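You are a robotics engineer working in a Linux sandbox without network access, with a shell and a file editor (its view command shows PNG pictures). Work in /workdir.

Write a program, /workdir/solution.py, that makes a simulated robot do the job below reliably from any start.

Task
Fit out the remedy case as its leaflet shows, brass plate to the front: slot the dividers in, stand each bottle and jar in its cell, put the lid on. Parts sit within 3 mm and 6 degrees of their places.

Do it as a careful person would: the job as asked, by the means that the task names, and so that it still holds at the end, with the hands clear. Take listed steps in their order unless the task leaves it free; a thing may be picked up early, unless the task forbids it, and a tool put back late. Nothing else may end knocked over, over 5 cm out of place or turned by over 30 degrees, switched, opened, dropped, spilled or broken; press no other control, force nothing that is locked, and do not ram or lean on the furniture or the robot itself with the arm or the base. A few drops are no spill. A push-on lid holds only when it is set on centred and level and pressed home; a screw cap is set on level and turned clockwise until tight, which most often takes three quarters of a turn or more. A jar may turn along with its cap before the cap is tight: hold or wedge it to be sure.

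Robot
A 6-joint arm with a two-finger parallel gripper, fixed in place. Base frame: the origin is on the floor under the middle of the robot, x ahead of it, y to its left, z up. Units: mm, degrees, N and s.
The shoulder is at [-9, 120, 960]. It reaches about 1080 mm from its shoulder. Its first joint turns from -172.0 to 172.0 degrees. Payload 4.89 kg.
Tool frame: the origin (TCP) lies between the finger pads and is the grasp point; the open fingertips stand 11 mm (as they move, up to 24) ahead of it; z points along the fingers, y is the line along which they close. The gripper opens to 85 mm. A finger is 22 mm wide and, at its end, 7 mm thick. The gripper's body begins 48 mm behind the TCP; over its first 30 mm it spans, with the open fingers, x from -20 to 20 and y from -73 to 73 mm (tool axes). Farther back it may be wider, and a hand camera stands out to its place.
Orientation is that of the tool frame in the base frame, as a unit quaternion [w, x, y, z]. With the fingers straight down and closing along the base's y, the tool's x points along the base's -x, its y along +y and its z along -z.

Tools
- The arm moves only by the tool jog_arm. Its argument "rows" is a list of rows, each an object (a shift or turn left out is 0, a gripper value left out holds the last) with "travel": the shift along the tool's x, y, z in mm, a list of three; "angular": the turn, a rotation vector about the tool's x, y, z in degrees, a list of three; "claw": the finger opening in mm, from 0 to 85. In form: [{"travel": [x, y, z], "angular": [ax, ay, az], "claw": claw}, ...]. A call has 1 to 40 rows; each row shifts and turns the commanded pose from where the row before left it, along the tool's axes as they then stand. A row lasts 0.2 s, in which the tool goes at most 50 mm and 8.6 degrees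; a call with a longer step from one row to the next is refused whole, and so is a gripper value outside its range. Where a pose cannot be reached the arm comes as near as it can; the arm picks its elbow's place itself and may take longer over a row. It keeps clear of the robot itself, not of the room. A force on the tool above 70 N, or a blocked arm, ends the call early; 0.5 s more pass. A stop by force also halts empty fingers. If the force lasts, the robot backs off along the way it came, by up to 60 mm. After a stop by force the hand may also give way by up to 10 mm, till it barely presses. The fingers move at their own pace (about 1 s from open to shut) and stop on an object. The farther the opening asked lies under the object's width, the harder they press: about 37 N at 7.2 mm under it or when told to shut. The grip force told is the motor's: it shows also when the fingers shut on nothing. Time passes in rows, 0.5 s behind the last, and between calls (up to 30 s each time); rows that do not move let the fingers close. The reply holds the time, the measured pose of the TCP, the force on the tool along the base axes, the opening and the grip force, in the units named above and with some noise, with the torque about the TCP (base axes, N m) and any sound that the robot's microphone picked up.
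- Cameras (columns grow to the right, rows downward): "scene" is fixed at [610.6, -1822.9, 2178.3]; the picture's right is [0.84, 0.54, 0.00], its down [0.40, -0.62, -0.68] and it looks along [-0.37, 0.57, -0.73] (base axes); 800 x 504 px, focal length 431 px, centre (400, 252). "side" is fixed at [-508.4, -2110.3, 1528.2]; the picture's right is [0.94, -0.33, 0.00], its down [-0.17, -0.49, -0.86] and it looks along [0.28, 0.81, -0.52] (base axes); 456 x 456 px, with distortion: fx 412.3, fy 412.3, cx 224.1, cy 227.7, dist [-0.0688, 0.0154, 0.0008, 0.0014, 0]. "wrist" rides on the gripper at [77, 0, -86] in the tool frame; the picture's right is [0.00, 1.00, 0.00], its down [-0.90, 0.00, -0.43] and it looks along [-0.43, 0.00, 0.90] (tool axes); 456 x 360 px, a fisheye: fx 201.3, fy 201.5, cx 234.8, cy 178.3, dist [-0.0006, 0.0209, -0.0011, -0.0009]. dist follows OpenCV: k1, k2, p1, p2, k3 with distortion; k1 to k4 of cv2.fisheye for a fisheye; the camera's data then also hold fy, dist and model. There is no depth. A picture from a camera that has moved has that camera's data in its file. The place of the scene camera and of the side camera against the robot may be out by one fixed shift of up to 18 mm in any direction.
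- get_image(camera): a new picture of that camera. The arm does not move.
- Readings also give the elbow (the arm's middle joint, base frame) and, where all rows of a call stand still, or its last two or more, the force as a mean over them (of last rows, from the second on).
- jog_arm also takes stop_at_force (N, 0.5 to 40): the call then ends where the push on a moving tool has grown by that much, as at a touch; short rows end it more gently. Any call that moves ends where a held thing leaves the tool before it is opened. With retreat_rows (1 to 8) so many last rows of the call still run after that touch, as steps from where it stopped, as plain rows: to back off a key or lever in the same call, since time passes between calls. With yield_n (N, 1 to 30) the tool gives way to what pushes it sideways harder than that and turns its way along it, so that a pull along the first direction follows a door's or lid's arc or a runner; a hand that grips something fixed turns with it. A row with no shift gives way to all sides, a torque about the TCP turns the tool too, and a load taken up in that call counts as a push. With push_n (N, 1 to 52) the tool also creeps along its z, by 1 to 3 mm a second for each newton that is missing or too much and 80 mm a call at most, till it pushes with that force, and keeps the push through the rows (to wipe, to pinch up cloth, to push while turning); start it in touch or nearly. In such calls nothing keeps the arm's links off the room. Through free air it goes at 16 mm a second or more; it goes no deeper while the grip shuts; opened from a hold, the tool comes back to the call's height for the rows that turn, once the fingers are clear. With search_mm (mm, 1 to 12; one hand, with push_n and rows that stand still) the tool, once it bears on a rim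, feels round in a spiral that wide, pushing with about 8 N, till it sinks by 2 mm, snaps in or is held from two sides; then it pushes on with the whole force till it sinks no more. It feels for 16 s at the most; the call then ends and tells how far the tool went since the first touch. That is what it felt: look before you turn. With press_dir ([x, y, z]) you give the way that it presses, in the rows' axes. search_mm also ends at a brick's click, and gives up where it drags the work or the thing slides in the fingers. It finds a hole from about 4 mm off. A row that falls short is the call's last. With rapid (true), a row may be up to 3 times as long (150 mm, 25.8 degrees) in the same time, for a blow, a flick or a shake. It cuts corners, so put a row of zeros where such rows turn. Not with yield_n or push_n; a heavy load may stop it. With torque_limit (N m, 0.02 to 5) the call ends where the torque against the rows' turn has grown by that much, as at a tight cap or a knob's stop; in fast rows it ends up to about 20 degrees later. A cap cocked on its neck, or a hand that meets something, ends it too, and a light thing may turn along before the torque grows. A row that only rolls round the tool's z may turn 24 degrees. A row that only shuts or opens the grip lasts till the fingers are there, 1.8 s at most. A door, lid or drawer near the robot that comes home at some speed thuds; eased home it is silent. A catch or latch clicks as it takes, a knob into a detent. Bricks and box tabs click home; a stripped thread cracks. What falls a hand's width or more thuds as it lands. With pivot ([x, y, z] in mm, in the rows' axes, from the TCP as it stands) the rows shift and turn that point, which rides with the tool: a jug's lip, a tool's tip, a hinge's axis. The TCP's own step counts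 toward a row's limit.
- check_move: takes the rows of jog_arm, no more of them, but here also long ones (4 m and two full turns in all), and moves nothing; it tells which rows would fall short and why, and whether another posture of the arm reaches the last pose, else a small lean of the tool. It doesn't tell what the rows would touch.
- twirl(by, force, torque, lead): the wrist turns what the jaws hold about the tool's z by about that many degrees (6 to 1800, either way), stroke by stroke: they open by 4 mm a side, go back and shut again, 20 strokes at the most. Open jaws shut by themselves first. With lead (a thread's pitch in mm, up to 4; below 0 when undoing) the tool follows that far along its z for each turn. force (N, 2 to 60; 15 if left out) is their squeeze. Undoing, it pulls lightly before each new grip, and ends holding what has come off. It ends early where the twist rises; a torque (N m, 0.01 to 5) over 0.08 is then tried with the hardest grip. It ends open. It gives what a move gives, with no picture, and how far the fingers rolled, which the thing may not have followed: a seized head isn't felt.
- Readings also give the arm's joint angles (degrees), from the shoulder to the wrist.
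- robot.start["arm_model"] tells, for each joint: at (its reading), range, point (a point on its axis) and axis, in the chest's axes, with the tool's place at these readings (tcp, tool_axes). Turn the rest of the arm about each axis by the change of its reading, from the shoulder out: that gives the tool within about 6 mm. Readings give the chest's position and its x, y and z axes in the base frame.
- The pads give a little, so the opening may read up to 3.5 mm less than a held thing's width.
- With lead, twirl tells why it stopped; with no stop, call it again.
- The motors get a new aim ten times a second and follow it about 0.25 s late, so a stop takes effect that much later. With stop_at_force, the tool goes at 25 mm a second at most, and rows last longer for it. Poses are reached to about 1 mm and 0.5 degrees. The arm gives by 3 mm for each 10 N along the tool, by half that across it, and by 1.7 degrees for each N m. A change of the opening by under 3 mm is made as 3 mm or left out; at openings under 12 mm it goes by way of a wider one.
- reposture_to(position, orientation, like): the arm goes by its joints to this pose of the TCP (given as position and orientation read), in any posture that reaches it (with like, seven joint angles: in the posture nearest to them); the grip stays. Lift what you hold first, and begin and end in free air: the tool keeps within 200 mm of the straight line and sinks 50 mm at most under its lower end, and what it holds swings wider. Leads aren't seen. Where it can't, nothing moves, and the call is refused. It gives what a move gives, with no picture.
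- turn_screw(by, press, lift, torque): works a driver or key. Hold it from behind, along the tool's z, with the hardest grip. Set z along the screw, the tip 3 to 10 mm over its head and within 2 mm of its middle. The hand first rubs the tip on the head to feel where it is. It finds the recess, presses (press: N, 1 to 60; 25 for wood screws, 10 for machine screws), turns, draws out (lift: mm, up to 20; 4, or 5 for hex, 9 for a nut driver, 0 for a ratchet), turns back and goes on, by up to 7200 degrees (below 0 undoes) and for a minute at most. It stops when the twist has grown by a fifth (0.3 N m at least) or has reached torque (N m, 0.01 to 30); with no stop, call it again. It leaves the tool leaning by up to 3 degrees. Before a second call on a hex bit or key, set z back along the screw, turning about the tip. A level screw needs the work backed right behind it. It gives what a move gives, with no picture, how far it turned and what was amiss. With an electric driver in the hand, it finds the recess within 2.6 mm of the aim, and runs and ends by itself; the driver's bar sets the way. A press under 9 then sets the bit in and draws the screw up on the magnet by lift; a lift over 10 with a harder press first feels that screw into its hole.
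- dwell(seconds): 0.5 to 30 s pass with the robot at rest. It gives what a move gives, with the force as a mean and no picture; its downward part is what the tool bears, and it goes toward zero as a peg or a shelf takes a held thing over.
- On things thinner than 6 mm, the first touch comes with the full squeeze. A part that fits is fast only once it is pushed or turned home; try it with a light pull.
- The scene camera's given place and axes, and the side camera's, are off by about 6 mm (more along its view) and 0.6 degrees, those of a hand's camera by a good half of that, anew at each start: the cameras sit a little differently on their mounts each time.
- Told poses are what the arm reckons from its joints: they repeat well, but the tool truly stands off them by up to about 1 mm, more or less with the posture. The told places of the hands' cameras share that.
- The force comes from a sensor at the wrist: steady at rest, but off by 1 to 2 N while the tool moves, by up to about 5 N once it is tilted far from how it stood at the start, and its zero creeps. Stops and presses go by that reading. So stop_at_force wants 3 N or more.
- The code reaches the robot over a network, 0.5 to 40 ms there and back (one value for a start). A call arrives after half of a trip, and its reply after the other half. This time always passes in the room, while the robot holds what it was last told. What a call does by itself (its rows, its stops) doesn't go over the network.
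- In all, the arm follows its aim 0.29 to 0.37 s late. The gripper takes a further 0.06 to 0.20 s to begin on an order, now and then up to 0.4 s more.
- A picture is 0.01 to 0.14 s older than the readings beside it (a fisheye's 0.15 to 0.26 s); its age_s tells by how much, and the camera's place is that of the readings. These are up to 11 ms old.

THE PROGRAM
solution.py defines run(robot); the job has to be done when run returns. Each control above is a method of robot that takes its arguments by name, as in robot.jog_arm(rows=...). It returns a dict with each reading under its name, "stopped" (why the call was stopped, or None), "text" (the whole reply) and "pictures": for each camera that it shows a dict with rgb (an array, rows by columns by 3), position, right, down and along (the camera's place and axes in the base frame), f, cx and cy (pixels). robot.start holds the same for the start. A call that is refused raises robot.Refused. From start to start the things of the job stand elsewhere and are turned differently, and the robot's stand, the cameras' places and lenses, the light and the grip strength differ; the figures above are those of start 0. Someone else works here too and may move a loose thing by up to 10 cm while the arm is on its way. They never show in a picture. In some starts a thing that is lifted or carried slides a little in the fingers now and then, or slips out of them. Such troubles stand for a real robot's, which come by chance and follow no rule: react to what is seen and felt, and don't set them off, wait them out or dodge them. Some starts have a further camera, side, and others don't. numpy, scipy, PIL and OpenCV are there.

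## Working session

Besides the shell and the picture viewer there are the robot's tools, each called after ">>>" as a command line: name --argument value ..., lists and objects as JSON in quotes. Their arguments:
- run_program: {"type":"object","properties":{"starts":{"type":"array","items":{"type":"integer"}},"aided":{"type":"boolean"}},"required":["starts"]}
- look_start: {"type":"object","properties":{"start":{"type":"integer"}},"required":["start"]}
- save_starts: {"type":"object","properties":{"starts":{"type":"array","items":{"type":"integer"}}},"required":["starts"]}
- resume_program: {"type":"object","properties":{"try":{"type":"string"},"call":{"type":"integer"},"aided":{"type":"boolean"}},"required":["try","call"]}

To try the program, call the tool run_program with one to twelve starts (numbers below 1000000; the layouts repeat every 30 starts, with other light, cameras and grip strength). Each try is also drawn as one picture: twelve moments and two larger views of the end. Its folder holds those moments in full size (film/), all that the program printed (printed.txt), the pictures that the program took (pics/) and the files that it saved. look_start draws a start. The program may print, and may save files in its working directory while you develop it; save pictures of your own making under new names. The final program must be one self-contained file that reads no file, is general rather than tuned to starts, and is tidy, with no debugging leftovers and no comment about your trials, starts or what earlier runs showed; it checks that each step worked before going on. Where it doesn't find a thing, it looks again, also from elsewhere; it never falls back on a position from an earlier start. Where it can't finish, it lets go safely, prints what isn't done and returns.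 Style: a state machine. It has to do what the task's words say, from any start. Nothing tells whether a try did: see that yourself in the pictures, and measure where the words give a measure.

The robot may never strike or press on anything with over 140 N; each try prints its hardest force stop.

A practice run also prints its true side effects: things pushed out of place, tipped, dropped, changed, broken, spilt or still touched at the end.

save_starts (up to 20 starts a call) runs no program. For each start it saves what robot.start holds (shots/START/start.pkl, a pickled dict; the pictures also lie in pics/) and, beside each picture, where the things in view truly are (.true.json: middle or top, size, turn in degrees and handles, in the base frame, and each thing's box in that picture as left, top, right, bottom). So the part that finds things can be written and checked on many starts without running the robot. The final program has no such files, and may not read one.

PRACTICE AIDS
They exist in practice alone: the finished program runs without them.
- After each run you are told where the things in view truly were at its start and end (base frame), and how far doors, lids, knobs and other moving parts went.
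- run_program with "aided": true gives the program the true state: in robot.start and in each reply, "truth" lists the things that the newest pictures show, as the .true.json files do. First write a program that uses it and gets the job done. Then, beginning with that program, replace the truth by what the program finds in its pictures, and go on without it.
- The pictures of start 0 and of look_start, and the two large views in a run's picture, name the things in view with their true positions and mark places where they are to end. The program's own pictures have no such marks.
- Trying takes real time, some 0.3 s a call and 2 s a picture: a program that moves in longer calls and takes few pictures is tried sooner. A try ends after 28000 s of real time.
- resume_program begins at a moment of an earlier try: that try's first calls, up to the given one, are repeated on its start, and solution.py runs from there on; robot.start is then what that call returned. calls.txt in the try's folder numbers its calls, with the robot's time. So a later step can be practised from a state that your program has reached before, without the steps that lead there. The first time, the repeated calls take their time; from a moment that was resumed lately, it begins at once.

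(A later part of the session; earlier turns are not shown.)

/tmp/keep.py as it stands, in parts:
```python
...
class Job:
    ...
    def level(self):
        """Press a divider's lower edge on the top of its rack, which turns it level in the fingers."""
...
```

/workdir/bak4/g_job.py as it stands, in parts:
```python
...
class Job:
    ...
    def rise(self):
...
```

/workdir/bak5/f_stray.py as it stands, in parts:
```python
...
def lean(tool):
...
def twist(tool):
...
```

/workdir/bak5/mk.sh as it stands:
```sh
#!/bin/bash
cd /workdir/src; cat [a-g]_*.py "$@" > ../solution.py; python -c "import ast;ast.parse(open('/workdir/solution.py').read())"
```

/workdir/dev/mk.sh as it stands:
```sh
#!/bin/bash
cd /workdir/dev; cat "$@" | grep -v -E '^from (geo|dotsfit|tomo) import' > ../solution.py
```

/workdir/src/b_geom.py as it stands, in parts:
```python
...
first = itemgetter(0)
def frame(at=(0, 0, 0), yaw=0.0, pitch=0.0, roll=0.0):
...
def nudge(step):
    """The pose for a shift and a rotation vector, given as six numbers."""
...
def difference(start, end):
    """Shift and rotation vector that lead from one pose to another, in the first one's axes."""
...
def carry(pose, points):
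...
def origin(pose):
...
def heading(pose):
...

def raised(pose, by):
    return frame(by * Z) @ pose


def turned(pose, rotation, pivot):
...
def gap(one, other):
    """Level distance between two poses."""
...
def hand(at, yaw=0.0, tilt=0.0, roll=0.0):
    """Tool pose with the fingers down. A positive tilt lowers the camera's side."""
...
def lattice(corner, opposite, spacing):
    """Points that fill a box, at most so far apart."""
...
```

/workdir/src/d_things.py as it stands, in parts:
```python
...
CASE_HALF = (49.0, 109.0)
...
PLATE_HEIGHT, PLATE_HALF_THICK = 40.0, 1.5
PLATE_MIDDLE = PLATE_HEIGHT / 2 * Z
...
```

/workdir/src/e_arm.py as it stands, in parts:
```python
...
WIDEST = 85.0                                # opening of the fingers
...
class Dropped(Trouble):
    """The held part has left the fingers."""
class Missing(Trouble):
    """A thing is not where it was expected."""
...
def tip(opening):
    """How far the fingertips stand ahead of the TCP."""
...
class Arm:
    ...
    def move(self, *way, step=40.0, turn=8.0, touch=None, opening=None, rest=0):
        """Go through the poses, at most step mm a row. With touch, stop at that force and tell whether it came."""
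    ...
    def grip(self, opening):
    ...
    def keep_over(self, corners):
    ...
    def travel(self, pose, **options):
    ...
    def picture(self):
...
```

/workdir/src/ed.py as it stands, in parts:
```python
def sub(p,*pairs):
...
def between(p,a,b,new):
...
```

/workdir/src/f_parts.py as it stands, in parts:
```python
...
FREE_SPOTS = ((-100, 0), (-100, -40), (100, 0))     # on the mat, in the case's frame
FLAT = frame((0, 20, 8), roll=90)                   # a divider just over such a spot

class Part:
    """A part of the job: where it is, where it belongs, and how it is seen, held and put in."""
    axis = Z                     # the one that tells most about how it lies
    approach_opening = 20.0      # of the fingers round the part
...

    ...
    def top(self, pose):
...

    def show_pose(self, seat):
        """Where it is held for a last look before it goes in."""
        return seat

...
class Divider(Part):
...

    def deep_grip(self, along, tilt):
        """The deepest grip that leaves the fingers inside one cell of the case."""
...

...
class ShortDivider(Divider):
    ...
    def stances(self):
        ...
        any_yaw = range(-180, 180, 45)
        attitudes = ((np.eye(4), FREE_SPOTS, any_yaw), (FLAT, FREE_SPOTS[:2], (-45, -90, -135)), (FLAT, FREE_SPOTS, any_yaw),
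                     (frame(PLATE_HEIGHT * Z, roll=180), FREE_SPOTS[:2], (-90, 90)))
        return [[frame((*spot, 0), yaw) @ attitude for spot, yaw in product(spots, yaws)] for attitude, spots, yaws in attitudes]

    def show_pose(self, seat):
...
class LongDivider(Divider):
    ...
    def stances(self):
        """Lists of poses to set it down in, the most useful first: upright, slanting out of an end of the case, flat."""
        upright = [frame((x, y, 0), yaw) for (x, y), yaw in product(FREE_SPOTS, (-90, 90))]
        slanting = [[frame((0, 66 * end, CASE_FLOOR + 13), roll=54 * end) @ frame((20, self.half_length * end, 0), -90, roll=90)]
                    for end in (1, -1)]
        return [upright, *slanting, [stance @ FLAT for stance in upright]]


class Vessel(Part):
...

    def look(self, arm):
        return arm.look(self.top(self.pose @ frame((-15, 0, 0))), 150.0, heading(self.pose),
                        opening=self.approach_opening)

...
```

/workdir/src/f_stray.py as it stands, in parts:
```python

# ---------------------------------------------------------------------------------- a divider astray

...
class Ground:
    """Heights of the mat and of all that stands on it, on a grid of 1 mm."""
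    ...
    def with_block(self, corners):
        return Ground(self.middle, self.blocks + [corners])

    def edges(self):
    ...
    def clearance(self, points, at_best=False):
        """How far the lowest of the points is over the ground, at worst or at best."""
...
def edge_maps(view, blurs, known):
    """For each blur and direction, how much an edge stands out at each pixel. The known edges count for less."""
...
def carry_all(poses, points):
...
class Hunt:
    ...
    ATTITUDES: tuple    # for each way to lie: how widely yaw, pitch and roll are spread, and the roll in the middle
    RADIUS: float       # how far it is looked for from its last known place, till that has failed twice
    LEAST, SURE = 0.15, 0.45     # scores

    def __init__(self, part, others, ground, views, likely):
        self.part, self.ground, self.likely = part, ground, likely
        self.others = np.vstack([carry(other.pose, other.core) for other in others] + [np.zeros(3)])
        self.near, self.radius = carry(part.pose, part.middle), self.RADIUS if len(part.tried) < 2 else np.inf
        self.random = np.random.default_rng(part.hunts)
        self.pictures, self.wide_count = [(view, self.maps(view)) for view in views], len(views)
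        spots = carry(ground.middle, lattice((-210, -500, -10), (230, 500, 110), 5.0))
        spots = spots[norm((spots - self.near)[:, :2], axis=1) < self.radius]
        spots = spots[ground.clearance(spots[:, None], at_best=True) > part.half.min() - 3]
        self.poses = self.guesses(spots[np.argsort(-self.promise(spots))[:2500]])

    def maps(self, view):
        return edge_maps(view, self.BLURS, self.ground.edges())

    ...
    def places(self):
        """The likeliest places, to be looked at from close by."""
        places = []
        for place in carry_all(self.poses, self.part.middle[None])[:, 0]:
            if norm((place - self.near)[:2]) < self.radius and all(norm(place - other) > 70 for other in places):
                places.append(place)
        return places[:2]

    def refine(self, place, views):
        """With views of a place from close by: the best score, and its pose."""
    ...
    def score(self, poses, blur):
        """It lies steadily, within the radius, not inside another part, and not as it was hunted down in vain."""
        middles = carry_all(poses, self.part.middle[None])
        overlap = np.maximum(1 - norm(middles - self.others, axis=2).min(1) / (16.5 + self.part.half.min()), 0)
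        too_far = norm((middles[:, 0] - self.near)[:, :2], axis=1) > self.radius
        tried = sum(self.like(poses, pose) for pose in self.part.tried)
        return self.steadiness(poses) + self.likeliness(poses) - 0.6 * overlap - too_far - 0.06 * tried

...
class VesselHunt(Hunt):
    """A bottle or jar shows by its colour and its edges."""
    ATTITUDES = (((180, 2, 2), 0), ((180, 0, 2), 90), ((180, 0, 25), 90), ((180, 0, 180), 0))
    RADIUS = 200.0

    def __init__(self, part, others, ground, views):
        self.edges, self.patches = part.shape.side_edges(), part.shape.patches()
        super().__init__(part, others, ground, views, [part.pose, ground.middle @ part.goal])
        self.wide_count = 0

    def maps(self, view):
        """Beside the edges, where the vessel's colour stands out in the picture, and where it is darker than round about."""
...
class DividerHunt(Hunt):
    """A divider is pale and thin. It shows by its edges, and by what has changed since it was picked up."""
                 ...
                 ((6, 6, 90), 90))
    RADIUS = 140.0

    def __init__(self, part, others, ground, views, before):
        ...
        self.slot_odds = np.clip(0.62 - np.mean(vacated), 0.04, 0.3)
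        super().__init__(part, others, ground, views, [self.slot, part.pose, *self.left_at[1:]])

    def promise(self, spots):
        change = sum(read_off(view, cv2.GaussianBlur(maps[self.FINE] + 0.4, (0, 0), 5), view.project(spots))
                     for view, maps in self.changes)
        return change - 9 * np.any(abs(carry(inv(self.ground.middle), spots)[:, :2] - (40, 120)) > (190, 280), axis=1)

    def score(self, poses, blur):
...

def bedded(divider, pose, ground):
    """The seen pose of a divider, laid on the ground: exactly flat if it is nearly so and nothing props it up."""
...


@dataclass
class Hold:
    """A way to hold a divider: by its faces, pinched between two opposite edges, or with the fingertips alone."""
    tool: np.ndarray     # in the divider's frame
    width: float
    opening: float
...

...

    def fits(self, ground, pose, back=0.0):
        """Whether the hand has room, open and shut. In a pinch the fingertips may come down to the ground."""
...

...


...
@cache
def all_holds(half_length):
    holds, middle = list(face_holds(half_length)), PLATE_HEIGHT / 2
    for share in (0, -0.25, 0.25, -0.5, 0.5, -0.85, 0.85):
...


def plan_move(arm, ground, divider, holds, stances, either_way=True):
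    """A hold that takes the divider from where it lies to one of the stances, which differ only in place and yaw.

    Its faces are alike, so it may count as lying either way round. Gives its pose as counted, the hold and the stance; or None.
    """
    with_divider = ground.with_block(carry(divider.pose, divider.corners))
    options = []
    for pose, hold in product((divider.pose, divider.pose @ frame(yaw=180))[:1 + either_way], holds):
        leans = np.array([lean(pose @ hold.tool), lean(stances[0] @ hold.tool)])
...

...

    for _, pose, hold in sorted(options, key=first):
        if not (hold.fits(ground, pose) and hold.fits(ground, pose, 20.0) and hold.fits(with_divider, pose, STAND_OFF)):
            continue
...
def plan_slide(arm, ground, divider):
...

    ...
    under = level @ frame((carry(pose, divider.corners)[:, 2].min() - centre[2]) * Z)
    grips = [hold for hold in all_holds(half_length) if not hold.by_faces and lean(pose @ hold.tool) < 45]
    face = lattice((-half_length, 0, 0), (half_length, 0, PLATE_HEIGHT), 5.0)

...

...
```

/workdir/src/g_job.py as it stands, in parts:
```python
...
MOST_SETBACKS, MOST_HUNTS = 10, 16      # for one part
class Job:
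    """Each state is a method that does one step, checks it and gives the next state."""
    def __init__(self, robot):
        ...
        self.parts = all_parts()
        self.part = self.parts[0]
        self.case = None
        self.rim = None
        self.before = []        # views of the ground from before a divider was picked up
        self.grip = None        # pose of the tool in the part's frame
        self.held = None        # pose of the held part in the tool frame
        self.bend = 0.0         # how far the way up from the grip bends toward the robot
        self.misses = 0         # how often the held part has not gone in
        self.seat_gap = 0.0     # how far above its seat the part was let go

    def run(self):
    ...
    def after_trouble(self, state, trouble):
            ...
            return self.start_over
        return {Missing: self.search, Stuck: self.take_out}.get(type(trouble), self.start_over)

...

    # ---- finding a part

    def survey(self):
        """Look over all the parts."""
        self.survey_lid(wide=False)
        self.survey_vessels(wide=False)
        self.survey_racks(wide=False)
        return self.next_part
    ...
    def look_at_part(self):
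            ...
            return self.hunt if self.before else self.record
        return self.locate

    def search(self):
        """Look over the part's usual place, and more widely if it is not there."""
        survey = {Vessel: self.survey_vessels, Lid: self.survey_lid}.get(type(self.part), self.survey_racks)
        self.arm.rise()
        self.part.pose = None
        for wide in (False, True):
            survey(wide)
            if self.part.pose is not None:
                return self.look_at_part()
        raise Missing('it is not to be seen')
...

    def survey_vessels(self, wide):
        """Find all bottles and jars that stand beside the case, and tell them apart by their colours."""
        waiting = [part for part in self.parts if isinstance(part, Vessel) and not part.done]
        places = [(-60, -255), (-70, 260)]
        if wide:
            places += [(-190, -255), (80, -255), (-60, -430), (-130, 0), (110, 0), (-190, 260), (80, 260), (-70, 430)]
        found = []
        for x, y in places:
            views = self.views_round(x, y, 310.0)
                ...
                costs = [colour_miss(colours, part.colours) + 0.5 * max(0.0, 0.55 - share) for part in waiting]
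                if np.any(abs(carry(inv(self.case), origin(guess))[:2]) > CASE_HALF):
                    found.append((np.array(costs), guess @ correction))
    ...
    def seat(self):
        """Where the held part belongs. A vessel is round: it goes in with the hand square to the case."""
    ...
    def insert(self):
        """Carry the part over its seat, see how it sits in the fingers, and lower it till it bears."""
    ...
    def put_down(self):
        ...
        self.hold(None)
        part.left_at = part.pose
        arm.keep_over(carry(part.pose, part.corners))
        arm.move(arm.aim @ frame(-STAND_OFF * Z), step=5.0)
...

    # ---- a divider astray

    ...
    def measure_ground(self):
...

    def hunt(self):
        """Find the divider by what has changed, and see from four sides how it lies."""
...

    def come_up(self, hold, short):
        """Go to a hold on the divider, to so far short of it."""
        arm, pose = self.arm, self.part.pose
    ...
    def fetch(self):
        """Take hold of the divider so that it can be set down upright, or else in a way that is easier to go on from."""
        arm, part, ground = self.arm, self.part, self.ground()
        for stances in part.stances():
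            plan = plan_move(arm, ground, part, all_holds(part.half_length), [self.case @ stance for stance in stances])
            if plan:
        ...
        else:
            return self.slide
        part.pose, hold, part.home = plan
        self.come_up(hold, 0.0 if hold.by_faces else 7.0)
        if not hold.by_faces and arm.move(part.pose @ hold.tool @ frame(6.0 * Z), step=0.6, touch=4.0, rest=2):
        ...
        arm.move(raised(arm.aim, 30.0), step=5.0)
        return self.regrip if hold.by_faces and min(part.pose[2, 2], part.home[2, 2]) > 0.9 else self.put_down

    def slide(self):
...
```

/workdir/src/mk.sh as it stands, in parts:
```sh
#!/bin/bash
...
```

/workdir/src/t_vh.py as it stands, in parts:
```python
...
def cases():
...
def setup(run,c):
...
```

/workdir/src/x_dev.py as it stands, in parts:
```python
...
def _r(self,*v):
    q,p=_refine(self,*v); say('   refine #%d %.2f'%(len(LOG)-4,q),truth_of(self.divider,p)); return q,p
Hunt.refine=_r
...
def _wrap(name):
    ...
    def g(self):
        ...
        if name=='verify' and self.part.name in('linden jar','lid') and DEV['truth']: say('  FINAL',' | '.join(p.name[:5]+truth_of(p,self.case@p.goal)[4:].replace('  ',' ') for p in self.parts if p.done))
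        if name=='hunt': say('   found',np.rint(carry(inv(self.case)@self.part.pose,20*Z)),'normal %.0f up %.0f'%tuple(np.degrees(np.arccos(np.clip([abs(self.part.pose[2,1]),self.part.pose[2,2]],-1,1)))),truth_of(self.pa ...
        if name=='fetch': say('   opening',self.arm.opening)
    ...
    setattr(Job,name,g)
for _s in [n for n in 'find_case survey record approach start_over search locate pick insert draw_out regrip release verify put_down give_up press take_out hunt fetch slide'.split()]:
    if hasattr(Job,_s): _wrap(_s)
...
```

```bash
cd /workdir/src; python - <<'EOF'
from ed import *
sub('f_stray.py',
("# ---------------------------------------------------------------------------------- a divider astray","# ------------------------------------------------------------------------------------- a part astray"),
("        return Ground(self.middle, self.blocks + [corners])\n","        return Ground(self.middle, self.blocks + [corners[np.argsort(corners[:, 2])]])\n"),
('''    RADIUS: float       # how far it is looked for from its last known place, till that has failed twice
    LEAST, SURE = 0.15, 0.45     # scores
''','''    LEAST: float        # score that counts as a find
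    SURE: float         # score at which no other place is looked at
'''),
("        self.near, self.radius = carry(part.pose, part.middle), self.RADIUS if len(part.tried) < 2 else np.inf\n",""),
("        spots = spots[norm((spots - self.near)[:, :2], axis=1) < self.radius]\n        spots = spots[ground.clearance(spots[:, None], at_best=True) > part.half.min() - 3]\n",
 "        spots = spots[self.in_range(spots) & (ground.clearance(spots[:, None], at_best=True) > part.half.min() - 3)]\n"),
("    def maps(self, view):\n        return edge_maps(","    def in_range(self, points):\n        return np.ones(len(points), bool)\n\n    def maps(self, view):\n        return edge_maps("),
('''        places = []
        for place in carry_all(self.poses, self.part.middle[None])[:, 0]:
            if norm((place - self.near)[:2]) < self.radius and all(norm(place - other) > 70 for other in places):
                places.append(place)
        return places[:2]
''','''        places, middles = [], carry_all(self.poses, self.part.middle[None])[:, 0]
        for place in middles[self.in_range(middles)]:
            if all(norm(place - other) > 70 for other in places):
                places.append(place)
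        return places[:self.PLACES]
'''),
("    LEAST: float ","    PLACES: int         # how many places are looked at from close by, at most\n    LEAST: float "),
("It lies steadily, within the radius, not","It lies steadily, in range, not"),
("        too_far = norm((middles[:, 0] - self.near)[:, :2], axis=1) > self.radius\n","        too_far = ~self.in_range(middles[:, 0])\n"),
("    RADIUS = 200.0\n","    PLACES, LEAST, SURE = 3, 0.3, 0.5\n"),
("views, [part.pose, ground.middle @ part.goal])","views, [ground.middle @ part.goal])"),
("    RADIUS = 140.0\n","    PLACES, LEAST, SURE = 2, 0.15, 0.45\n"),
('''[self.slot, part.pose, *self.left_at[1:]])

''','''[self.slot, part.pose, *self.left_at[1:]])

    def in_range(self, points):
        """It is looked for near its last known place, till that has failed twice."""
        return (norm((points - carry(self.part.pose, PLATE_MIDDLE))[:, :2], axis=1) < 140) | (len(self.part.tried) >= 2)

'''),
('''    """A way to hold a divider: by its faces, pinched between two opposite edges, or with the fingertips alone."""
    tool: np.ndarray     # in the divider's frame
''','''    """A way to hold a part: by its faces, pinched between two opposite edges or ends, or with the fingertips alone."""
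    tool: np.ndarray     # in the part's frame
'''),
("@cache\ndef all_holds(half_length):","@cache\ndef plate_holds(half_length):"),
("all_holds(half_length) if","plate_holds(half_length) if"),
('''def plan_move(arm, ground, divider, holds, stances, either_way=True):
    """A hold that takes the divider from where''','''@cache
def vessel_holds(shape):
    """Round its body or its stopper, with the fingertips more or less far past its axis, or between its two ends."""
    holds = []
    places = [(z, shape.radius, abs(z - 36) / 20) for z in (10, 24, 36, shape.shoulder - 4)]
    for (z, radius, cost), tilt, yaw, past, spare in product(places + [(shape.height - 6, shape.stopper_radius, 2.0)],
                                                             range(-180, 180, 15), (0, -15, 15), (10, 5, 0), (18, 8)):
        if past + 11 * abs(np.cos(np.radians(tilt))) > 4 and (z < shape.neck or abs(tilt) <= 90):
            holds.append(Hold(hand(z * Z, yaw, tilt) @ frame((past - tip(2 * radius)) * Z), 2 * radius, 2 * radius + spare,
                              cost + abs(yaw) / 8 + (10 - past) ** 2 / 40 + (18 - spare) / 5))
    for yaw, tilt in product((-90, 90), (0, -20, 20)):
        tool = frame(shape.height / 2 * Z, pitch=90) @ hand((0, 0, 0), yaw, tilt) @ frame((1 - tip(WIDEST)) * Z)
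        holds.append(Hold(tool, shape.height, WIDEST, 6.0))
    return holds


def plan_move(arm, ground, part, holds, stances, either_way=True):
    """A hold that takes the part from where'''),
('''    Its faces are alike, so it may count as lying either way round. Gives its pose as counted, the hold and the stance; or None.
    """
    with_divider = ground.with_block(carry(divider.pose, divider.corners))
    options = []
    for pose, hold in product((divider.pose, divider.pose @ frame(yaw=180))[:1 + either_way], holds):''','''    Half a turn makes no difference to the part, so it may count as lying either way round.
    Gives its pose as counted, the hold and the stance; or None.
    """
    with_part = ground.with_block(carry(part.pose, part.corners))
    options = []
    for pose, hold in product((part.pose, part.pose @ frame(yaw=180))[:1 + either_way], holds):'''),
("hold.fits(with_divider, pose","hold.fits(with_part, pose"),
)
between('f_stray.py',"def bedded(divider","@dataclass\nclass Hold","")
sub('f_parts.py',
('''    def show_pose(self, seat):
        """Where it is held''','''    def bedded(self, pose, ground):
        """A pose in which it was seen or let go, as it will have come to rest."""
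        return pose

    def show_pose(self, seat):
        """Where it is held'''),
('''    def deep_grip(self, along, tilt):''','''    def bedded(self, pose, ground):
        """Exactly flat if it is nearly so and nothing props it up."""
        normal = pose[:3, 1] * np.sign(pose[2, 1])
        flat = turned(pose, np.degrees(np.cross(normal, Z)), carry(pose, self.middle))
        inside = lattice((5 - self.half_length, 0, 5), (self.half_length - 5, 0, PLATE_HEIGHT - 5), 5.0)
        heights = ground.clearance(carry(flat, inside)[:, None])
        if normal[2] > 0.96 and np.ptp(heights) < 1.5 or normal[2] > 0.992:
            return raised(flat, np.clip(PLATE_HALF_THICK - np.median(heights), -3, 3))
        return raised(pose, np.clip(-ground.clearance(carry(pose, self.corners), at_best=True), 0, 3))

    def holds(self):
        return plate_holds(self.half_length)

    def deep_grip(self, along, tilt):'''),
('''    def look(self, arm):
        return arm.look(self.top(''','''    def bedded(self, pose, ground):
        """Exactly upright or level if it is nearly so, and with its y level."""
        axis = pose[:3, 2] * (1, 1, abs(pose[2, 2]) > 0.1)
        if is_upright(pose):
            pose = frame(self.top(pose) - self.height * Z, heading(ground.middle))
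            return raised(pose, -ground.clearance(origin(pose)[None]))
        yaw, pitch = np.degrees([np.arctan2(axis[1], axis[0]), np.arccos(axis[2])])
        pose = frame(carry(pose, self.middle), yaw, pitch) @ frame(-self.middle)
        return raised(pose, np.clip(-ground.clearance(carry(pose, self.skin), at_best=True), -2, 4))

    def holds(self):
        return vessel_holds(self.shape)

    def stances(self):
        """Lists of poses to set it down in, the most useful first: upright, lying across the front, lying anyhow."""
        any_yaw, lying = range(-180, 180, 30), frame(self.shape.radius * Z, pitch=90) @ frame(-self.middle)
        return [on_mat(np.eye(4), FREE_SPOTS, any_yaw)] + [on_mat(lying @ frame(yaw=yaw), FREE_SPOTS[:2], yaws) for yaws, yaw
                                                           in product(((-120, -90, 90, 120), any_yaw), (0, 180))]

    def look(self, arm):
        return arm.look(self.top('''),
('''        attitudes = ((np.eye(4), FREE_SPOTS, any_yaw), (FLAT, FREE_SPOTS[:2], (-45, -90, -135)), (FLAT, FREE_SPOTS, any_yaw),
                     (frame(PLATE_HEIGHT * Z, roll=180), FREE_SPOTS[:2], (-90, 90)))
        return [[frame((*spot, 0), yaw) @ attitude for spot, yaw in product(spots, yaws)] for attitude, spots, yaws in attitudes]
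''','''        return [on_mat(np.eye(4), FREE_SPOTS, any_yaw), on_mat(FLAT, FREE_SPOTS[:2], (-45, -90, -135)),
                on_mat(FLAT, FREE_SPOTS, any_yaw), on_mat(frame(PLATE_HEIGHT * Z, roll=180), FREE_SPOTS[:2], (-90, 90))]
'''),
("        upright = [frame((x, y, 0), yaw) for (x, y), yaw in product(FREE_SPOTS, (-90, 90))]\n",""),
("        return [upright, *slanting, [stance @ FLAT for stance in upright]]","        return [on_mat(np.eye(4), FREE_SPOTS, (-90, 90)), *slanting, on_mat(FLAT, FREE_SPOTS, (-90, 90))]"),
('''

class Part:''','''

def on_mat(attitude, spots, yaws):
    return [frame((*spot, 0), yaw) @ attitude for spot, yaw in product(spots, yaws)]


class Part:'''),
)
sub('b_geom.py',("def raised(pose, by):","def is_upright(pose):\n    return pose[2, 2] > 0.97\n\n\ndef raised(pose, by):"))
sub('g_job.py',
("        return {Missing: self.search, Stuck: self.take_out}","        return {Dropped: self.search, Missing: self.search, Stuck: self.take_out}"),
("        self.survey_vessels(wide=False)\n        self.survey_racks","        self.survey_vessels()\n        self.survey_racks"),
("        return self.locate\n\n    def search","        return self.locate if is_upright(self.part.pose) else self.hunt\n\n    def search"),
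('''        survey = {Vessel: self.survey_vessels, Lid: self.survey_lid}.get(type(self.part), self.survey_racks)
        self.arm.rise()
        self.part.pose = None
        for wide in (False, True):
            survey(wide)
            if self.part.pose is not None:
''','''        part = self.part
        self.arm.rise()
        part.pose = None
        if isinstance(part, Vessel):
            self.survey_vessels()
            return self.hunt if part.pose is None or part.setbacks % 3 == 2 else self.locate
        for wide in (False, True):
            (self.survey_lid if isinstance(part, Lid) else self.survey_racks)(wide)
            if part.pose is not None:
'''),
("    def survey_vessels(self, wide):","    def survey_vessels(self):"),
('''        places = [(-60, -255), (-70, 260)]
        if wide:
            places += [(-190, -255), (80, -255), (-60, -430), (-130, 0), (110, 0), (-190, 260), (80, 260), (-70, 430)]
        found = []
        for x, y in places:''','''        found = []
        for x, y in ((-60, -255), (-70, 260)):'''),
("if np.any(abs(carry(inv(self.case), origin(guess))[:2]) > CASE_HALF):","if not self.in_case(guess):"),
('''    # ---- finding a part
''','''    def in_case(self, pose):
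        return np.all(abs(origin(inv(self.case) @ pose)[:2]) < CASE_HALF)

    # ---- finding a part
'''),
("        part.left_at = part.pose\n","        part.left_at = part.pose = part.bedded(part.pose, self.ground())\n"),
("    # ---- a divider astray","    # ---- a part astray"),
("Go to a hold on the divider,","Go to a hold on the part,"),
("Take hold of the divider so that","Take hold of the part so that"),
("all_holds(part.half_length)","part.holds()"),
("        else:\n            return self.slide\n","        else:\n            return self.slide if isinstance(part, Divider) else self.postpone\n"),
("        return self.regrip if hold.by_faces and min(part.pose[2, 2], part.home[2, 2]) > 0.9 else self.put_down\n",
'''        stays_upright = hold.by_faces and min(part.pose[2, 2], part.home[2, 2]) > 0.9
        return self.regrip if isinstance(part, Divider) and stays_upright else self.put_down

    def postpone(self):
        """There is no room to take hold of the vessel: put the other vessels in first."""
        if all(part.done or part is self.part for part in self.parts[:-1]) or self.in_case(self.part.pose @ frame(self.part.middle)):
            raise Missing('the fingers cannot get at it')
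        self.parts.remove(self.part)
        self.parts.insert(-1, self.part)
        return self.next_part
'''),
)
between('g_job.py',"    def hunt(self):","    def come_up",'''    def start_hunt(self, ground):
        """Picture the ground again where a divider may have fallen, or the whole mat for a vessel, which rolls."""
        arm, part, views = self.arm, self.part, []
        if isinstance(part, Vessel):
            views = [arm.look(carry(self.case, (x, y * np.sign(x), 0)), 330.0, heading(self.case), opening=40.0)
                     for x, y in product((50, -110), range(400, -401, -200))]
            return VesselHunt(part, [other for other in self.others() if isinstance(other, Vessel)], ground, views)
        for view in self.before:
            arm.travel(view.tool, opening=20.0, rest=1)
            views.append(arm.picture())
        return DividerHunt(part, [other for other in self.others() if isinstance(other, Divider)], ground, views, self.before)

    def hunt(self):
        """Find the part, and see from four sides how it lies."""
        arm, part = self.arm, self.part
        part.hunts += 1
        if part.hunts > MOST_HUNTS:
            return self.give_up
        ground = self.measure_ground()
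        hunt = self.start_hunt(ground)
        found, yaw = [(hunt.LEAST, None)], heading(self.case) + (0, 30, -30, 0)[len(part.tried) % 4]
        for place in hunt.places():
            if max(found, key=first)[0] < hunt.SURE:
                found.append(hunt.refine(place, [arm.look(place, 215.0, yaw, tilt, roll)
                                                 for tilt, roll in ((24, 0), (0, 24), (-16, 0), (0, -24))]))
        pose = max(found, key=first)[1]
        part.tried.append(np.eye(4) if pose is None else pose)
        if pose is None:
            raise Missing('it is not to be seen')
        part.pose = part.bedded(pose, ground)
        arm.keep_over(carry(part.pose, part.corners))
        if isinstance(part, Divider) or not is_upright(part.pose):
            return self.fetch
        if gap(part.pose, self.case @ part.goal) < 8.0:
            self.seat_gap = 0.0
            return self.verify
        return self.approach if self.in_case(part.pose) else self.locate

''')
sub('x_dev.py',("self.divider","self.part"),("hunt fetch slide","hunt fetch slide postpone"),
("        if name=='hunt': say(","        if name=='hunt' and self.part.pose is not None: say("),
("carry(inv(self.case)@self.part.pose,20*Z)","carry(inv(self.case)@self.part.pose,self.part.middle)"))
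EOF
cat > x_vdrop.py <<'EOF'
# ---- harness: my own drops of vessels, with recovery
_ins=Job.insert; DONE=set()
def _insert(j):
    arm,part=j.arm,j.part
    if part.name in DONE or not isinstance(part,Vessel): return _ins(j)
    DONE.add(part.name); rng=np.random.default_rng(int(abs(j.case[0,3]*1000))%100000+len(DONE))
    kind=rng.choice(['lift','lift','lift','way','none','none','none']+['case']*(len(DONE)>5))
    if kind=='none' or (kind=='lift' and (inv(j.case)@part.home)[0,3]<-105 and len(DONE)<8): return _ins(j)
    tilt=nudge(np.r_[0,0,0,rng.normal(0,9,2),0])
    if kind=='lift': pose=raised(part.home,rng.uniform(20,70))@tilt
    elif kind=='way': pose=part.home@nudge(difference(part.home,j.seat())*rng.uniform(.3,.6))@tilt
    else: pose=j.seat()@frame((abs(rng.normal(0,15)),rng.normal(0,15),0))@tilt
    try:
        arm.travel(pose@j.grip)
        if kind=='lift': arm.move(pose@j.grip,step=10)
    except Trouble as e: say('harness',e)
    say('DROP',kind); arm.grip(40.0); arm.move(arm.aim,rest=4)
    raise Dropped('harness')
Job.insert=_insert
EOF
cat > t_vpl.py <<'EOF'
exec(open('t_vh.py').read().split("if __name__")[0])
class A:
    def route(self,*w): return True
for k,(run,c) in enumerate(cases()):
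    part,others,G=setup(run,c); P=pickle.load(open(f'/workdir/dev/vf_{run}_{c["n"]}_{c["sweep"][0]}.pkl','rb'))
    part.pose=part.bedded(P,G); e=carry(part.pose,part.middle)-c['truth']['centre']
    if is_upright(part.pose): continue
    t0=time.time()
    for i,st in enumerate(part.stances()):
        r=plan_move(A(),G,part,part.holds(),[c['case']@s for s in st])
        if r: break
    print(k,part.name[:6],c['truth']['tilt'],np.round(e,1),'%.1fs'%(time.time()-t0),r and (i,r[1].width,r[1].opening,np.rint(carry(r[1].tool,23*Z)),'cost %.1f lean %.0f %.0f twist %.0f %.0f'%(r[1].cost,lean(r[0]@r[1].tool),lean(r[2]@r[1].tool),twist(r[0]@r[1].tool),twist(r[2]@r[1].tool))))
EOF
python t_vpl.py
```

```text
1 thyme  90 [ 0.2  0.7 -0.6] 0.1s (0, 31.8, 49.8, array([-4.,  0., 32.]), 'cost 0.6 lean 45 45 twist 45 45')
3 violet 69 [ 0.3  0.  -1.2] 0.1s (0, 22.0, 40.0, array([-5.,  0., 66.]), 'cost 2.0 lean 39 30 twist 92 30')
8 hawtho 90 [ 0.1  0.3 -0.8] 0.1s (0, 31.8, 49.8, array([-4.,  0., 32.]), 'cost 0.6 lean 45 45 twist 58 45')
9 valeri 90 [ 0.5  0.2 -0.8] 0.3s (1, 31.8, 49.8, array([ 5., -1., 10.]), 'cost 3.8 lean 15 15 twist 104 91')
10 thyme  87 [-0.6  0.9 -2.2] 0.2s (0, 31.8, 49.8, array([-0.,  0., 24.]), 'cost 3.1 lean 30 60 twist 152 81')
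11 yarrow 90 [-1.1  0.3 -0.8] 0.4s (1, 31.8, 49.8, array([10.,  0., 40.]), 'cost 0.3 lean 15 15 twist 121 117')
12 violet 90 [-0.1  0.1 -0.2] 0.1s (0, 33.0, 51.0, array([-4.,  0., 33.]), 'cost 0.6 lean 30 60 twist 51 81')
13 marigo 31 [0.  0.2 1.2] 0.1s (0, 33.0, 51.0, array([ 5.,  0., 27.]), 'cost 0.0 lean 0 30 twist 22 30')
14 sage j 90 [-1.   0.7 -0.2] 0.1s (0, 22.0, 40.0, array([ 4.,  0., 72.]), 'cost 2.6 lean 30 60 twist 82 60')
15 rose j 90 [ 0.8  1.1 -0.2] 0.1s (0, 22.0, 40.0, array([ 3.,  0., 71.]), 'cost 2.6 lean 45 45 twist 91 45')
17 hawtho 90 [-0.5  0.3 -0.2] 0.3s (1, 31.8, 49.8, array([ 5., -1., 24.]), 'cost 3.1 lean 15 15 twist 19 85')
18 valeri 90 [-0.6 -0.1 -0.2] 0.1s (0, 31.8, 49.8, array([ 0., -0., 43.]), 'cost 4.7 lean 33 60 twist 55 60')
19 arnica 90 [-0.5 -0.9 -0.2] 0.3s (1, 31.8, 39.8, array([10.,  0., 24.]), 'cost 2.6 lean 0 0 twist 76 84')
21 yarrow 90 [-0.4 -0.5 -0.2] 0.1s (0, 31.8, 49.8, array([-0.,  0., 36.]), 'cost 4.4 lean 33 60 twist 68 70')
22 sage j 90 [ 0.5 -0.7  1.4] 0.3s (1, 33.0, 41.0, array([10.,  0., 10.]), 'cost 3.3 lean 0 0 twist 51 96')
24 valeri 90 [-0.   0.2 -1.2] 0.1s (0, 20.6, 28.6, array([ 3.,  0., 69.]), 'cost 4.6 lean 45 45 twist 47 45')
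25 thyme  42 [-0.   0.9  0.4] 0.1s (0, 31.8, 49.8, array([-5.,  0., 27.]), 'cost 0.0 lean 12 30 twist 78 30')
26 yarrow 90 [ 0.   0.9 -1.2] 0.3s (1, 31.8, 39.8, array([ 5.,  0., 36.]), 'cost 2.6 lean 0 0 twist 50 82')
27 violet 90 [ 0.3  0.4 -0.6] 0.1s (0, 33.0, 51.0, array([ 4.,  0., 32.]), 'cost 0.6 lean 45 45 twist 88 45')
28 marigo 90 [ 0.6 -0.7 -0.3] 0.1s (0, 33.0, 51.0, array([ 4.,  0., 32.]), 'cost 0.6 lean 45 45 twist 90 45')
31 linden 90 [-0.9  0.8 -0.6] 0.1s (0, 33.0, 51.0, array([-4.,  0., 33.]), 'cost 0.6 lean 30 60 twist 55 78')
33 thyme  90 [-1.3 -0.4 -1.5] 0.1s (0, 20.6, 38.6, array([ 4.,  0., 70.]), 'cost 2.6 lean 30 60 twist 51 61')
34 marigo 90 [-0.6  0.6 -0.9] 0.1s (0, 33.0, 51.0, array([-4.,  0., 32.]), 'cost 0.6 lean 45 45 twist 98 47')
35 sage j 90 [-1.3  0.3 -0.9] 0.1s (0, 33.0, 51.0, array([ 4.,  0., 32.]), 'cost 0.6 lean 45 45 twist 97 47')
37 linden 90 [-0.5  0.9 -0.9] 0.3s (1, 33.0, 51.0, array([ 5., -1., 10.]), 'cost 3.8 lean 15 15 twist 64 77')
38 hawtho 90 [-1.1  0.1 -0.5] 0.1s (0, 31.8, 49.8, array([-4.,  0., 33.]), 'cost 0.6 lean 30 60 twist 76 80')
39 arnica 90 [-0.3 -1.1 -0.5] 0.3s (1, 31.8, 49.8, array([ 5., -1., 10.]), 'cost 3.8 lean 15 15 twist 32 89')
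40 thyme  90 [-0.5 -0.2 -0.5] 0.1s (0, 31.8, 49.8, array([ 0., -0., 43.]), 'cost 4.7 lean 33 60 twist 73 61')
41 yarrow 90 [-1.4 -0.7 -0.5] 0.4s (1, 31.8, 49.8, array([10.,  0., 40.]), 'cost 0.3 lean 15 15 twist 116 116')
44 rose j 90 [-0.5  0.3  0.1] 0.1s (0, 33.0, 51.0, array([-4.,  0., 32.]), 'cost 0.6 lean 45 45 twist 79 45')
45 linden 90 [ 0.  -0.7  1.1] 0.5s (2, 33.0, 41.0, array([-0., -0., 10.]), 'cost 7.7 lean 33 33 twist 116 84')
46 hawtho 105 [-0.7  0.3  0.8] 0.1s (0, 31.8, 49.8, array([-9.,  0., 31.]), 'cost 0.0 lean 42 60 twist 50 78')
47 arnica 90 [ 0.4 -0.6 -0.7] 0.1s (0, 31.8, 49.8, array([-4.,  0., 33.]), 'cost 0.6 lean 30 60 twist 72 78')
48 yarrow 90 [-0.5  0.3 -0.7] 0.1s (0, 31.8, 49.8, array([ 4.,  0., 32.]), 'cost 0.6 lean 45 45 twist 89 45')
50 rose j 90 [ 0.5 -0.7 -0.1] 0.1s (0, 33.0, 51.0, array([ 4.,  0., 45.]), 'cost 1.2 lean 30 60 twist 55 60')
```

```bash
cd /workdir/src; ./mk.sh x_dev.py x_vdrop.py; python -m pyflakes ../solution.py 2>/dev/null | head
```

```text
(no output)
```

>>> run_program --starts '[94,99,100,95,97,102]' --aided true

```text
start 94: the program ran to its end; ended at 1503 s after 2517 calls; force stops 0; side effects: none; picture: runs/029_start94/film.png
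truly, at the start (base frame, mm): short divider middle [954.0, 218.0, 775.0], turned -104.0 degrees; short divider middle [944.0, 179.0, 775.0], turned -104.0 degrees; short divider middle [934.0, 140.0, 775.0], turned -104.0 degrees; short divider middle [925.0, 101.0, 775.0], turned -104.0 degrees; long divider middle [1029.0, 137.0, 775.0], turned -104.0 degrees; hawthorn tincture bottle middle [694.0, -202.0, 791.0], turned -104.0 degrees; valerian tincture bottle middle [795.0, 212.0, 791.0], turned 37.0 degrees; arnica tincture bottle middle [711.0, -343.0, 791.0], turned -106.0 degrees; thyme tincture bottle middle [830.0, 94.0, 791.0], turned -104.0 degrees; yarrow tincture bottle middle [656.0, -378.0, 791.0], turned -104.0 degrees; corked violet jar middle [819.0, 297.0, 792.0], turned -118.0 degrees; corked marigold jar middle [724.0, -395.0, 792.0], turned -104.0 degrees; corked sage jar middle [692.0, -274.0, 792.0], turned 132.0 degrees; corked rose jar middle [778.0, 133.0, 792.0], turned -104.0 degrees; corked linden jar middle [755.0, -248.0, 792.0], turned -104.0 degrees; case lid middle [870.0, -344.0, 796.0], turned -104.0 degrees
truly, at the end (base frame, mm): long divider middle [843.0, -75.0, 782.0], turned -104.0 degrees; hawthorn tincture bottle middle [883.0, -1.0, 801.0], turned -104.0 degrees; valerian tincture bottle middle [873.0, -40.0, 801.0], turned 36.0 degrees; arnica tincture bottle middle [864.0, -80.0, 801.0], turned -106.0 degrees; thyme tincture bottle middle [853.0, -117.0, 801.0], turned -104.0 degrees; yarrow tincture bottle middle [844.0, -157.0, 801.0], turned -105.0 degrees; corked violet jar middle [843.0, 7.0, 802.0], turned -118.0 degrees; corked marigold jar middle [834.0, -31.0, 802.0], turned -103.0 degrees; corked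 sage jar middle [824.0, -70.0, 802.0], turned 101.0 degrees; corked rose jar middle [815.0, -108.0, 802.0], turned -105.0 degrees; corked linden jar middle [804.0, -148.0, 802.0], turned -103.0 degrees; case lid middle [843.0, -74.0, 844.0], turned -104.0 degrees; remedy case middle [844.0, -74.0, 780.0], turned -104.0 degrees; cream work board middle [845.0, -74.0, 753.0], turned -104.0 degrees; remedy case leaflet middle [1111.0, -300.0, 873.0], turned -103.0 degrees
sage jar: harness
sage jar: no viewpoint is in reach
sage jar: no viewpoint is in reach
sage jar: no viewpoint is in reach
sage jar: no viewpoint is in reach
sage jar: no viewpoint is in reach
sage jar: the fingers shut to 24 mm
linden jar: harness
The case is fitted out and its lid is on.

start 99: the program ran to its end; ended at 1179 s after 1299 calls; force stops 0; side effects: none; picture: runs/029_start99/film.png
truly, at the start (base frame, mm): short divider middle [942.0, 146.0, 775.0], turned -105.0 degrees; short divider middle [932.0, 107.0, 775.0], turned -105.0 degrees; short divider middle [922.0, 69.0, 775.0], turned -105.0 degrees; short divider middle [912.0, 30.0, 775.0], turned -105.0 degrees; long divider middle [1017.0, 64.0, 775.0], turned -105.0 degrees; hawthorn tincture bottle middle [677.0, -270.0, 791.0], turned -105.0 degrees; valerian tincture bottle middle [787.0, 125.0, 791.0], turned -105.0 degrees; arnica tincture bottle middle [715.0, -404.0, 791.0], turned -105.0 degrees; thyme tincture bottle middle [817.0, 24.0, 791.0], turned -105.0 degrees; yarrow tincture bottle middle [636.0, -446.0, 791.0], turned -105.0 degrees; corked violet jar middle [820.0, 181.0, 792.0], turned 76.0 degrees; corked marigold jar middle [704.0, -464.0, 792.0], turned -105.0 degrees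; corked sage jar middle [667.0, -330.0, 792.0], turned -105.0 degrees; corked rose jar middle [765.0, 63.0, 792.0], turned -105.0 degrees; corked linden jar middle [738.0, -317.0, 792.0], turned -105.0 degrees; case lid middle [852.0, -414.0, 796.0], turned -105.0 degrees
truly, at the end (base frame, mm): short divider middle [842.0, -86.0, 782.0], turned -106.0 degrees; short divider middle [831.0, -124.0, 782.0], turned -106.0 degrees; short divider middle [820.0, -162.0, 782.0], turned -105.0 degrees; short divider middle [810.0, -201.0, 782.0], turned -105.0 degrees; long divider middle [826.0, -143.0, 782.0], turned -105.0 degrees; hawthorn tincture bottle middle [866.0, -72.0, 801.0], turned -106.0 degrees; valerian tincture bottle middle [855.0, -110.0, 801.0], turned -106.0 degrees; arnica tincture bottle middle [845.0, -149.0, 801.0], turned -99.0 degrees; thyme tincture bottle middle [834.0, -187.0, 801.0], turned 173.0 degrees; yarrow tincture bottle middle [824.0, -227.0, 801.0], turned -105.0 degrees; corked violet jar middle [827.0, -60.0, 802.0], turned 78.0 degrees; corked marigold jar middle [817.0, -100.0, 802.0], turned -105.0 degrees; corked sage jar middle [806.0, -139.0, 802.0], turned -105.0 degrees; corked rose jar middle [796.0, -176.0, 802.0], turned -102.0 degrees; corked linden jar middle [785.0, -214.0, 802.0], turned -150.0 degrees; case lid middle [826.0, -143.0, 844.0], turned -105.0 degrees
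short divider 2: it did not go in
thyme bottle: harness
violet jar: harness
rose jar: harness
linden jar: harness
The case is fitted out and its lid is on.

start 100: the program ran to its end; ended at 1345 s after 1223 calls; force stops 0; side effects: none; picture: runs/029_start100/film.png
truly, at the start (base frame, mm): short divider middle [555.0, 624.0, 775.0], turned -76.0 degrees; short divider middle [565.0, 585.0, 775.0], turned -76.0 degrees; short divider middle [575.0, 546.0, 775.0], turned -76.0 degrees; short divider middle [584.0, 508.0, 775.0], turned -76.0 degrees; long divider middle [660.0, 589.0, 775.0], turned -76.0 degrees; hawthorn tincture bottle middle [525.0, 132.0, 791.0], turned -76.0 degrees; valerian tincture bottle middle [429.0, 530.0, 791.0], turned -76.0 degrees; arnica tincture bottle middle [622.0, 32.0, 791.0], turned -76.0 degrees; thyme tincture bottle middle [505.0, 456.0, 791.0], turned -76.0 degrees; yarrow tincture bottle middle [574.0, -42.0, 791.0], turned -76.0 degrees; corked violet jar middle [407.0, 618.0, 792.0], turned -76.0 degrees; corked marigold jar middle [642.0, -25.0, 792.0], turned -76.0 degrees; corked sage jar middle [544.0, 75.0, 792.0], turned -76.0 degrees; corked rose jar middle [440.0, 466.0, 792.0], turned -76.0 degrees; corked linden jar middle [600.0, 120.0, 792.0], turned -76.0 degrees; case lid middle [747.0, 90.0, 796.0], turned -76.0 degrees
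truly, at the end (base frame, mm): short divider middle [600.0, 296.0, 782.0], turned -76.0 degrees; long divider middle [595.0, 314.0, 782.0], turned -76.0 degrees; hawthorn tincture bottle middle [595.0, 398.0, 801.0], turned -76.0 degrees; valerian tincture bottle middle [605.0, 359.0, 801.0], turned -76.0 degrees; arnica tincture bottle middle [614.0, 321.0, 801.0], turned -177.0 degrees; thyme tincture bottle middle [624.0, 281.0, 801.0], turned -142.0 degrees; yarrow tincture bottle middle [634.0, 242.0, 801.0], turned -76.0 degrees; corked violet jar middle [555.0, 386.0, 802.0], turned -76.0 degrees; corked marigold jar middle [565.0, 349.0, 802.0], turned -77.0 degrees; corked sage jar middle [577.0, 310.0, 802.0], turned -76.0 degrees; corked rose jar middle [585.0, 272.0, 802.0], turned -77.0 degrees; corked linden jar middle [596.0, 233.0, 802.0], turned 6.0 degrees; case lid middle [595.0, 315.0, 844.0], turned -76.0 degrees; remedy case middle [595.0, 315.0, 780.0], turned -76.0 degrees; cream work board middle [597.0, 315.0, 753.0], turned -76.0 degrees; remedy case leaflet middle [916.0, 190.0, 873.0], turned -77.0 degrees
valerian bottle: the part slipped out of the fingers
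arnica bottle: harness
thyme bottle: harness
marigold jar: harness
linden jar: harness
The case is fitted out and its lid is on.

start 95: the program ran to its end; ended at 1403 s after 1299 calls; force stops 0; side effects: none; picture: runs/029_start95/film.png
truly, at the start (base frame, mm): short divider middle [810.0, 262.0, 775.0], turned -96.0 degrees; short divider middle [806.0, 223.0, 775.0], turned -96.0 degrees; short divider middle [801.0, 183.0, 775.0], turned -96.0 degrees; short divider middle [796.0, 143.0, 775.0], turned -96.0 degrees; long divider middle [896.0, 192.0, 775.0], turned -96.0 degrees; hawthorn tincture bottle middle [608.0, -188.0, 791.0], turned -96.0 degrees; valerian tincture bottle middle [659.0, 219.0, 791.0], turned -96.0 degrees; arnica tincture bottle middle [685.0, -308.0, 791.0], turned -97.0 degrees; thyme tincture bottle middle [711.0, 139.0, 791.0], turned 144.0 degrees; yarrow tincture bottle middle [593.0, -367.0, 791.0], turned -96.0 degrees; corked violet jar middle [669.0, 308.0, 792.0], turned -96.0 degrees; corked marigold jar middle [653.0, -390.0, 792.0], turned 47.0 degrees; corked sage jar middle [606.0, -248.0, 792.0], turned -96.0 degrees; corked rose jar middle [647.0, 155.0, 792.0], turned -96.0 degrees; corked linden jar middle [680.0, -241.0, 792.0], turned 70.0 degrees; case lid middle [801.0, -305.0, 796.0], turned -96.0 degrees
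truly, at the end (base frame, mm): short divider middle [737.0, -61.0, 782.0], turned -96.0 degrees; long divider middle [739.0, -42.0, 782.0], turned -96.0 degrees; hawthorn tincture bottle middle [768.0, 36.0, 801.0], turned -96.0 degrees; valerian tincture bottle middle [764.0, -4.0, 801.0], turned -15.0 degrees; arnica tincture bottle middle [759.0, -44.0, 801.0], turned -97.0 degrees; thyme tincture bottle middle [755.0, -83.0, 801.0], turned 27.0 degrees; yarrow tincture bottle middle [751.0, -123.0, 801.0], turned -96.0 degrees; corked violet jar middle [727.0, 41.0, 802.0], turned -21.0 degrees; corked marigold jar middle [723.0, 1.0, 802.0], turned 47.0 degrees; corked sage jar middle [720.0, -39.0, 802.0], turned -97.0 degrees; corked rose jar middle [716.0, -79.0, 802.0], turned -101.0 degrees; corked linden jar middle [712.0, -118.0, 802.0], turned -74.0 degrees; case lid middle [739.0, -42.0, 844.0], turned -96.0 degrees; remedy case middle [739.0, -41.0, 780.0], turned -96.0 degrees; cream work board middle [740.0, -42.0, 753.0], turned -96.0 degrees; remedy case leaflet middle [1035.0, -205.0, 873.0], turned -100.0 degrees
valerian bottle: harness
arnica bottle: harness
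thyme bottle: harness
violet jar: harness
linden jar: harness
The case is fitted out and its lid is on.

start 97: the program ran to its end; ended at 4326 s after 5473 calls; force stops 0; side effects: rc rose broken; spilled 35 ml or g; something was spilt; picture: runs/029_start97/film.png
truly, at the start (base frame, mm): short divider middle [703.0, 460.0, 775.0], turned -82.0 degrees; short divider middle [709.0, 421.0, 775.0], turned -82.0 degrees; short divider middle [715.0, 381.0, 775.0], turned -82.0 degrees; short divider middle [721.0, 342.0, 775.0], turned -82.0 degrees; long divider middle [804.0, 415.0, 775.0], turned -82.0 degrees; hawthorn tincture bottle middle [623.0, -26.0, 791.0], turned -82.0 degrees; valerian tincture bottle middle [568.0, 380.0, 791.0], turned -82.0 degrees; arnica tincture bottle middle [710.0, -135.0, 791.0], turned -82.0 degrees; thyme tincture bottle middle [636.0, 299.0, 791.0], turned -82.0 degrees; yarrow tincture bottle middle [654.0, -204.0, 791.0], turned -82.0 degrees; corked violet jar middle [555.0, 469.0, 792.0], turned -82.0 degrees; corked marigold jar middle [707.0, -192.0, 792.0], turned 58.0 degrees; corked sage jar middle [637.0, -85.0, 792.0], turned -82.0 degrees; corked rose jar middle [573.0, 315.0, 792.0], turned -82.0 degrees; corked linden jar middle [707.0, -63.0, 792.0], turned -148.0 degrees; case lid middle [840.0, -91.0, 796.0], turned -82.0 degrees
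truly, at the end (base frame, mm): short divider middle [704.0, 208.0, 782.0], turned -82.0 degrees; short divider middle [710.0, 168.0, 782.0], turned -82.0 degrees; short divider middle [716.0, 129.0, 782.0], turned -82.0 degrees; short divider middle [721.0, 89.0, 782.0], turned -82.0 degrees; long divider middle [713.0, 148.0, 782.0], turned -82.0 degrees; hawthorn tincture bottle middle [722.0, 231.0, 801.0], turned -82.0 degrees; valerian tincture bottle middle [726.0, 191.0, 801.0], turned -81.0 degrees; arnica tincture bottle middle [733.0, 152.0, 801.0], turned -79.0 degrees; thyme tincture bottle middle [739.0, 113.0, 801.0], turned -145.0 degrees; yarrow tincture bottle middle [744.0, 73.0, 801.0], turned -20.0 degrees; corked violet jar middle [682.0, 225.0, 802.0], turned 164.0 degrees; corked marigold jar middle [687.0, 185.0, 802.0], turned 121.0 degrees; corked sage jar middle [694.0, 147.0, 802.0], turned -81.0 degrees; corked rose jar middle [7856.0, -11454.0, -59966.0], turned 76.0 degrees; corked linden jar middle [704.0, 67.0, 802.0], turned -79.0 degrees; case lid middle [840.0, -91.0, 796.0], turned -82.0 degrees
short divider 4: the part slipped out of the fingers
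valerian bottle: the part slipped out of the fingers
arnica bottle: harness
thyme bottle: harness
yarrow bottle: harness
yarrow bottle: the fingers met something on the way to it
yarrow bottle: the fingers met something on the way to it
yarrow bottle: the fingers met something on the way to it
yarrow bottle: the fingers met something on the way to it
yarrow bottle: the fingers met something on the way to it
yarrow bottle: the fingers met something on the way to it
yarrow bottle: the fingers met something on the way to it
yarrow bottle: the fingers shut to 23 mm
violet jar: harness
violet jar: the fingers met something on the way to it
marigold jar: harness
marigold jar: the fingers shut to 24 mm
sage jar: harness
rose jar: harness
rose jar: the fingers shut to 24 mm
rose jar: it is not where it was
rose jar: the fingers shut to 10 mm
rose jar: the fingers shut to 10 mm
rose jar: the fingers shut to 10 mm
rose jar: the fingers shut to 24 mm
rose jar: it is not where it was
rose jar: it is not where it was
rose jar: it is not to be seen
linden jar: harness
rose jar: the fingers cannot get at it
Not done: rose jar, lid

start 102: the program ran to its end; ended at 1025 s after 962 calls; force stops 0; side effects: none; picture: runs/029_start102/film.png
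truly, at the start (base frame, mm): short divider middle [733.0, 331.0, 775.0], turned -91.0 degrees; short divider middle [732.0, 291.0, 775.0], turned -91.0 degrees; short divider middle [732.0, 251.0, 775.0], turned -91.0 degrees; short divider middle [731.0, 211.0, 775.0], turned -91.0 degrees; long divider middle [825.0, 269.0, 775.0], turned -91.0 degrees; hawthorn tincture bottle middle [576.0, -137.0, 791.0], turned -91.0 degrees; valerian tincture bottle middle [605.0, 268.0, 791.0], turned -123.0 degrees; arnica tincture bottle middle [644.0, -258.0, 791.0], turned -91.0 degrees; thyme tincture bottle middle [641.0, 172.0, 791.0], turned -45.0 degrees; yarrow tincture bottle middle [578.0, -317.0, 791.0], turned -91.0 degrees; corked violet jar middle [588.0, 363.0, 792.0], turned -91.0 degrees; corked marigold jar middle [648.0, -318.0, 792.0], turned -91.0 degrees; corked sage jar middle [580.0, -197.0, 792.0], turned -91.0 degrees; corked rose jar middle [581.0, 208.0, 792.0], turned -91.0 degrees; corked linden jar middle [645.0, -168.0, 792.0], turned -91.0 degrees; case lid middle [779.0, -235.0, 796.0], turned -91.0 degrees
truly, at the end (base frame, mm): short divider middle [694.0, 81.0, 782.0], turned -91.0 degrees; short divider middle [692.0, -38.0, 782.0], turned -91.0 degrees; long divider middle [693.0, 21.0, 782.0], turned -91.0 degrees; hawthorn tincture bottle middle [715.0, 101.0, 801.0], turned -92.0 degrees; valerian tincture bottle middle [714.0, 62.0, 801.0], turned -123.0 degrees; arnica tincture bottle middle [714.0, 21.0, 801.0], turned -91.0 degrees; thyme tincture bottle middle [712.0, -20.0, 801.0], turned -45.0 degrees; yarrow tincture bottle middle [712.0, -59.0, 801.0], turned -88.0 degrees; corked violet jar middle [675.0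, 102.0, 802.0], turned -85.0 degrees; corked marigold jar middle [674.0, 61.0, 802.0], turned -90.0 degrees; corked sage jar middle [672.0, 23.0, 802.0], turned -86.0 degrees; corked rose jar middle [671.0, -18.0, 802.0], turned 66.0 degrees; corked linden jar middle [671.0, -58.0, 802.0], turned -91.0 degrees; case lid middle [692.0, 22.0, 844.0], turned -91.0 degrees; remedy case middle [692.0, 21.0, 780.0], turned -91.0 degrees; cream work board middle [693.0, 21.0, 753.0], turned -91.0 degrees
violet jar: harness
marigold jar: harness
rose jar: harness
linden jar: harness
The case is fitted out and its lid is on.
```

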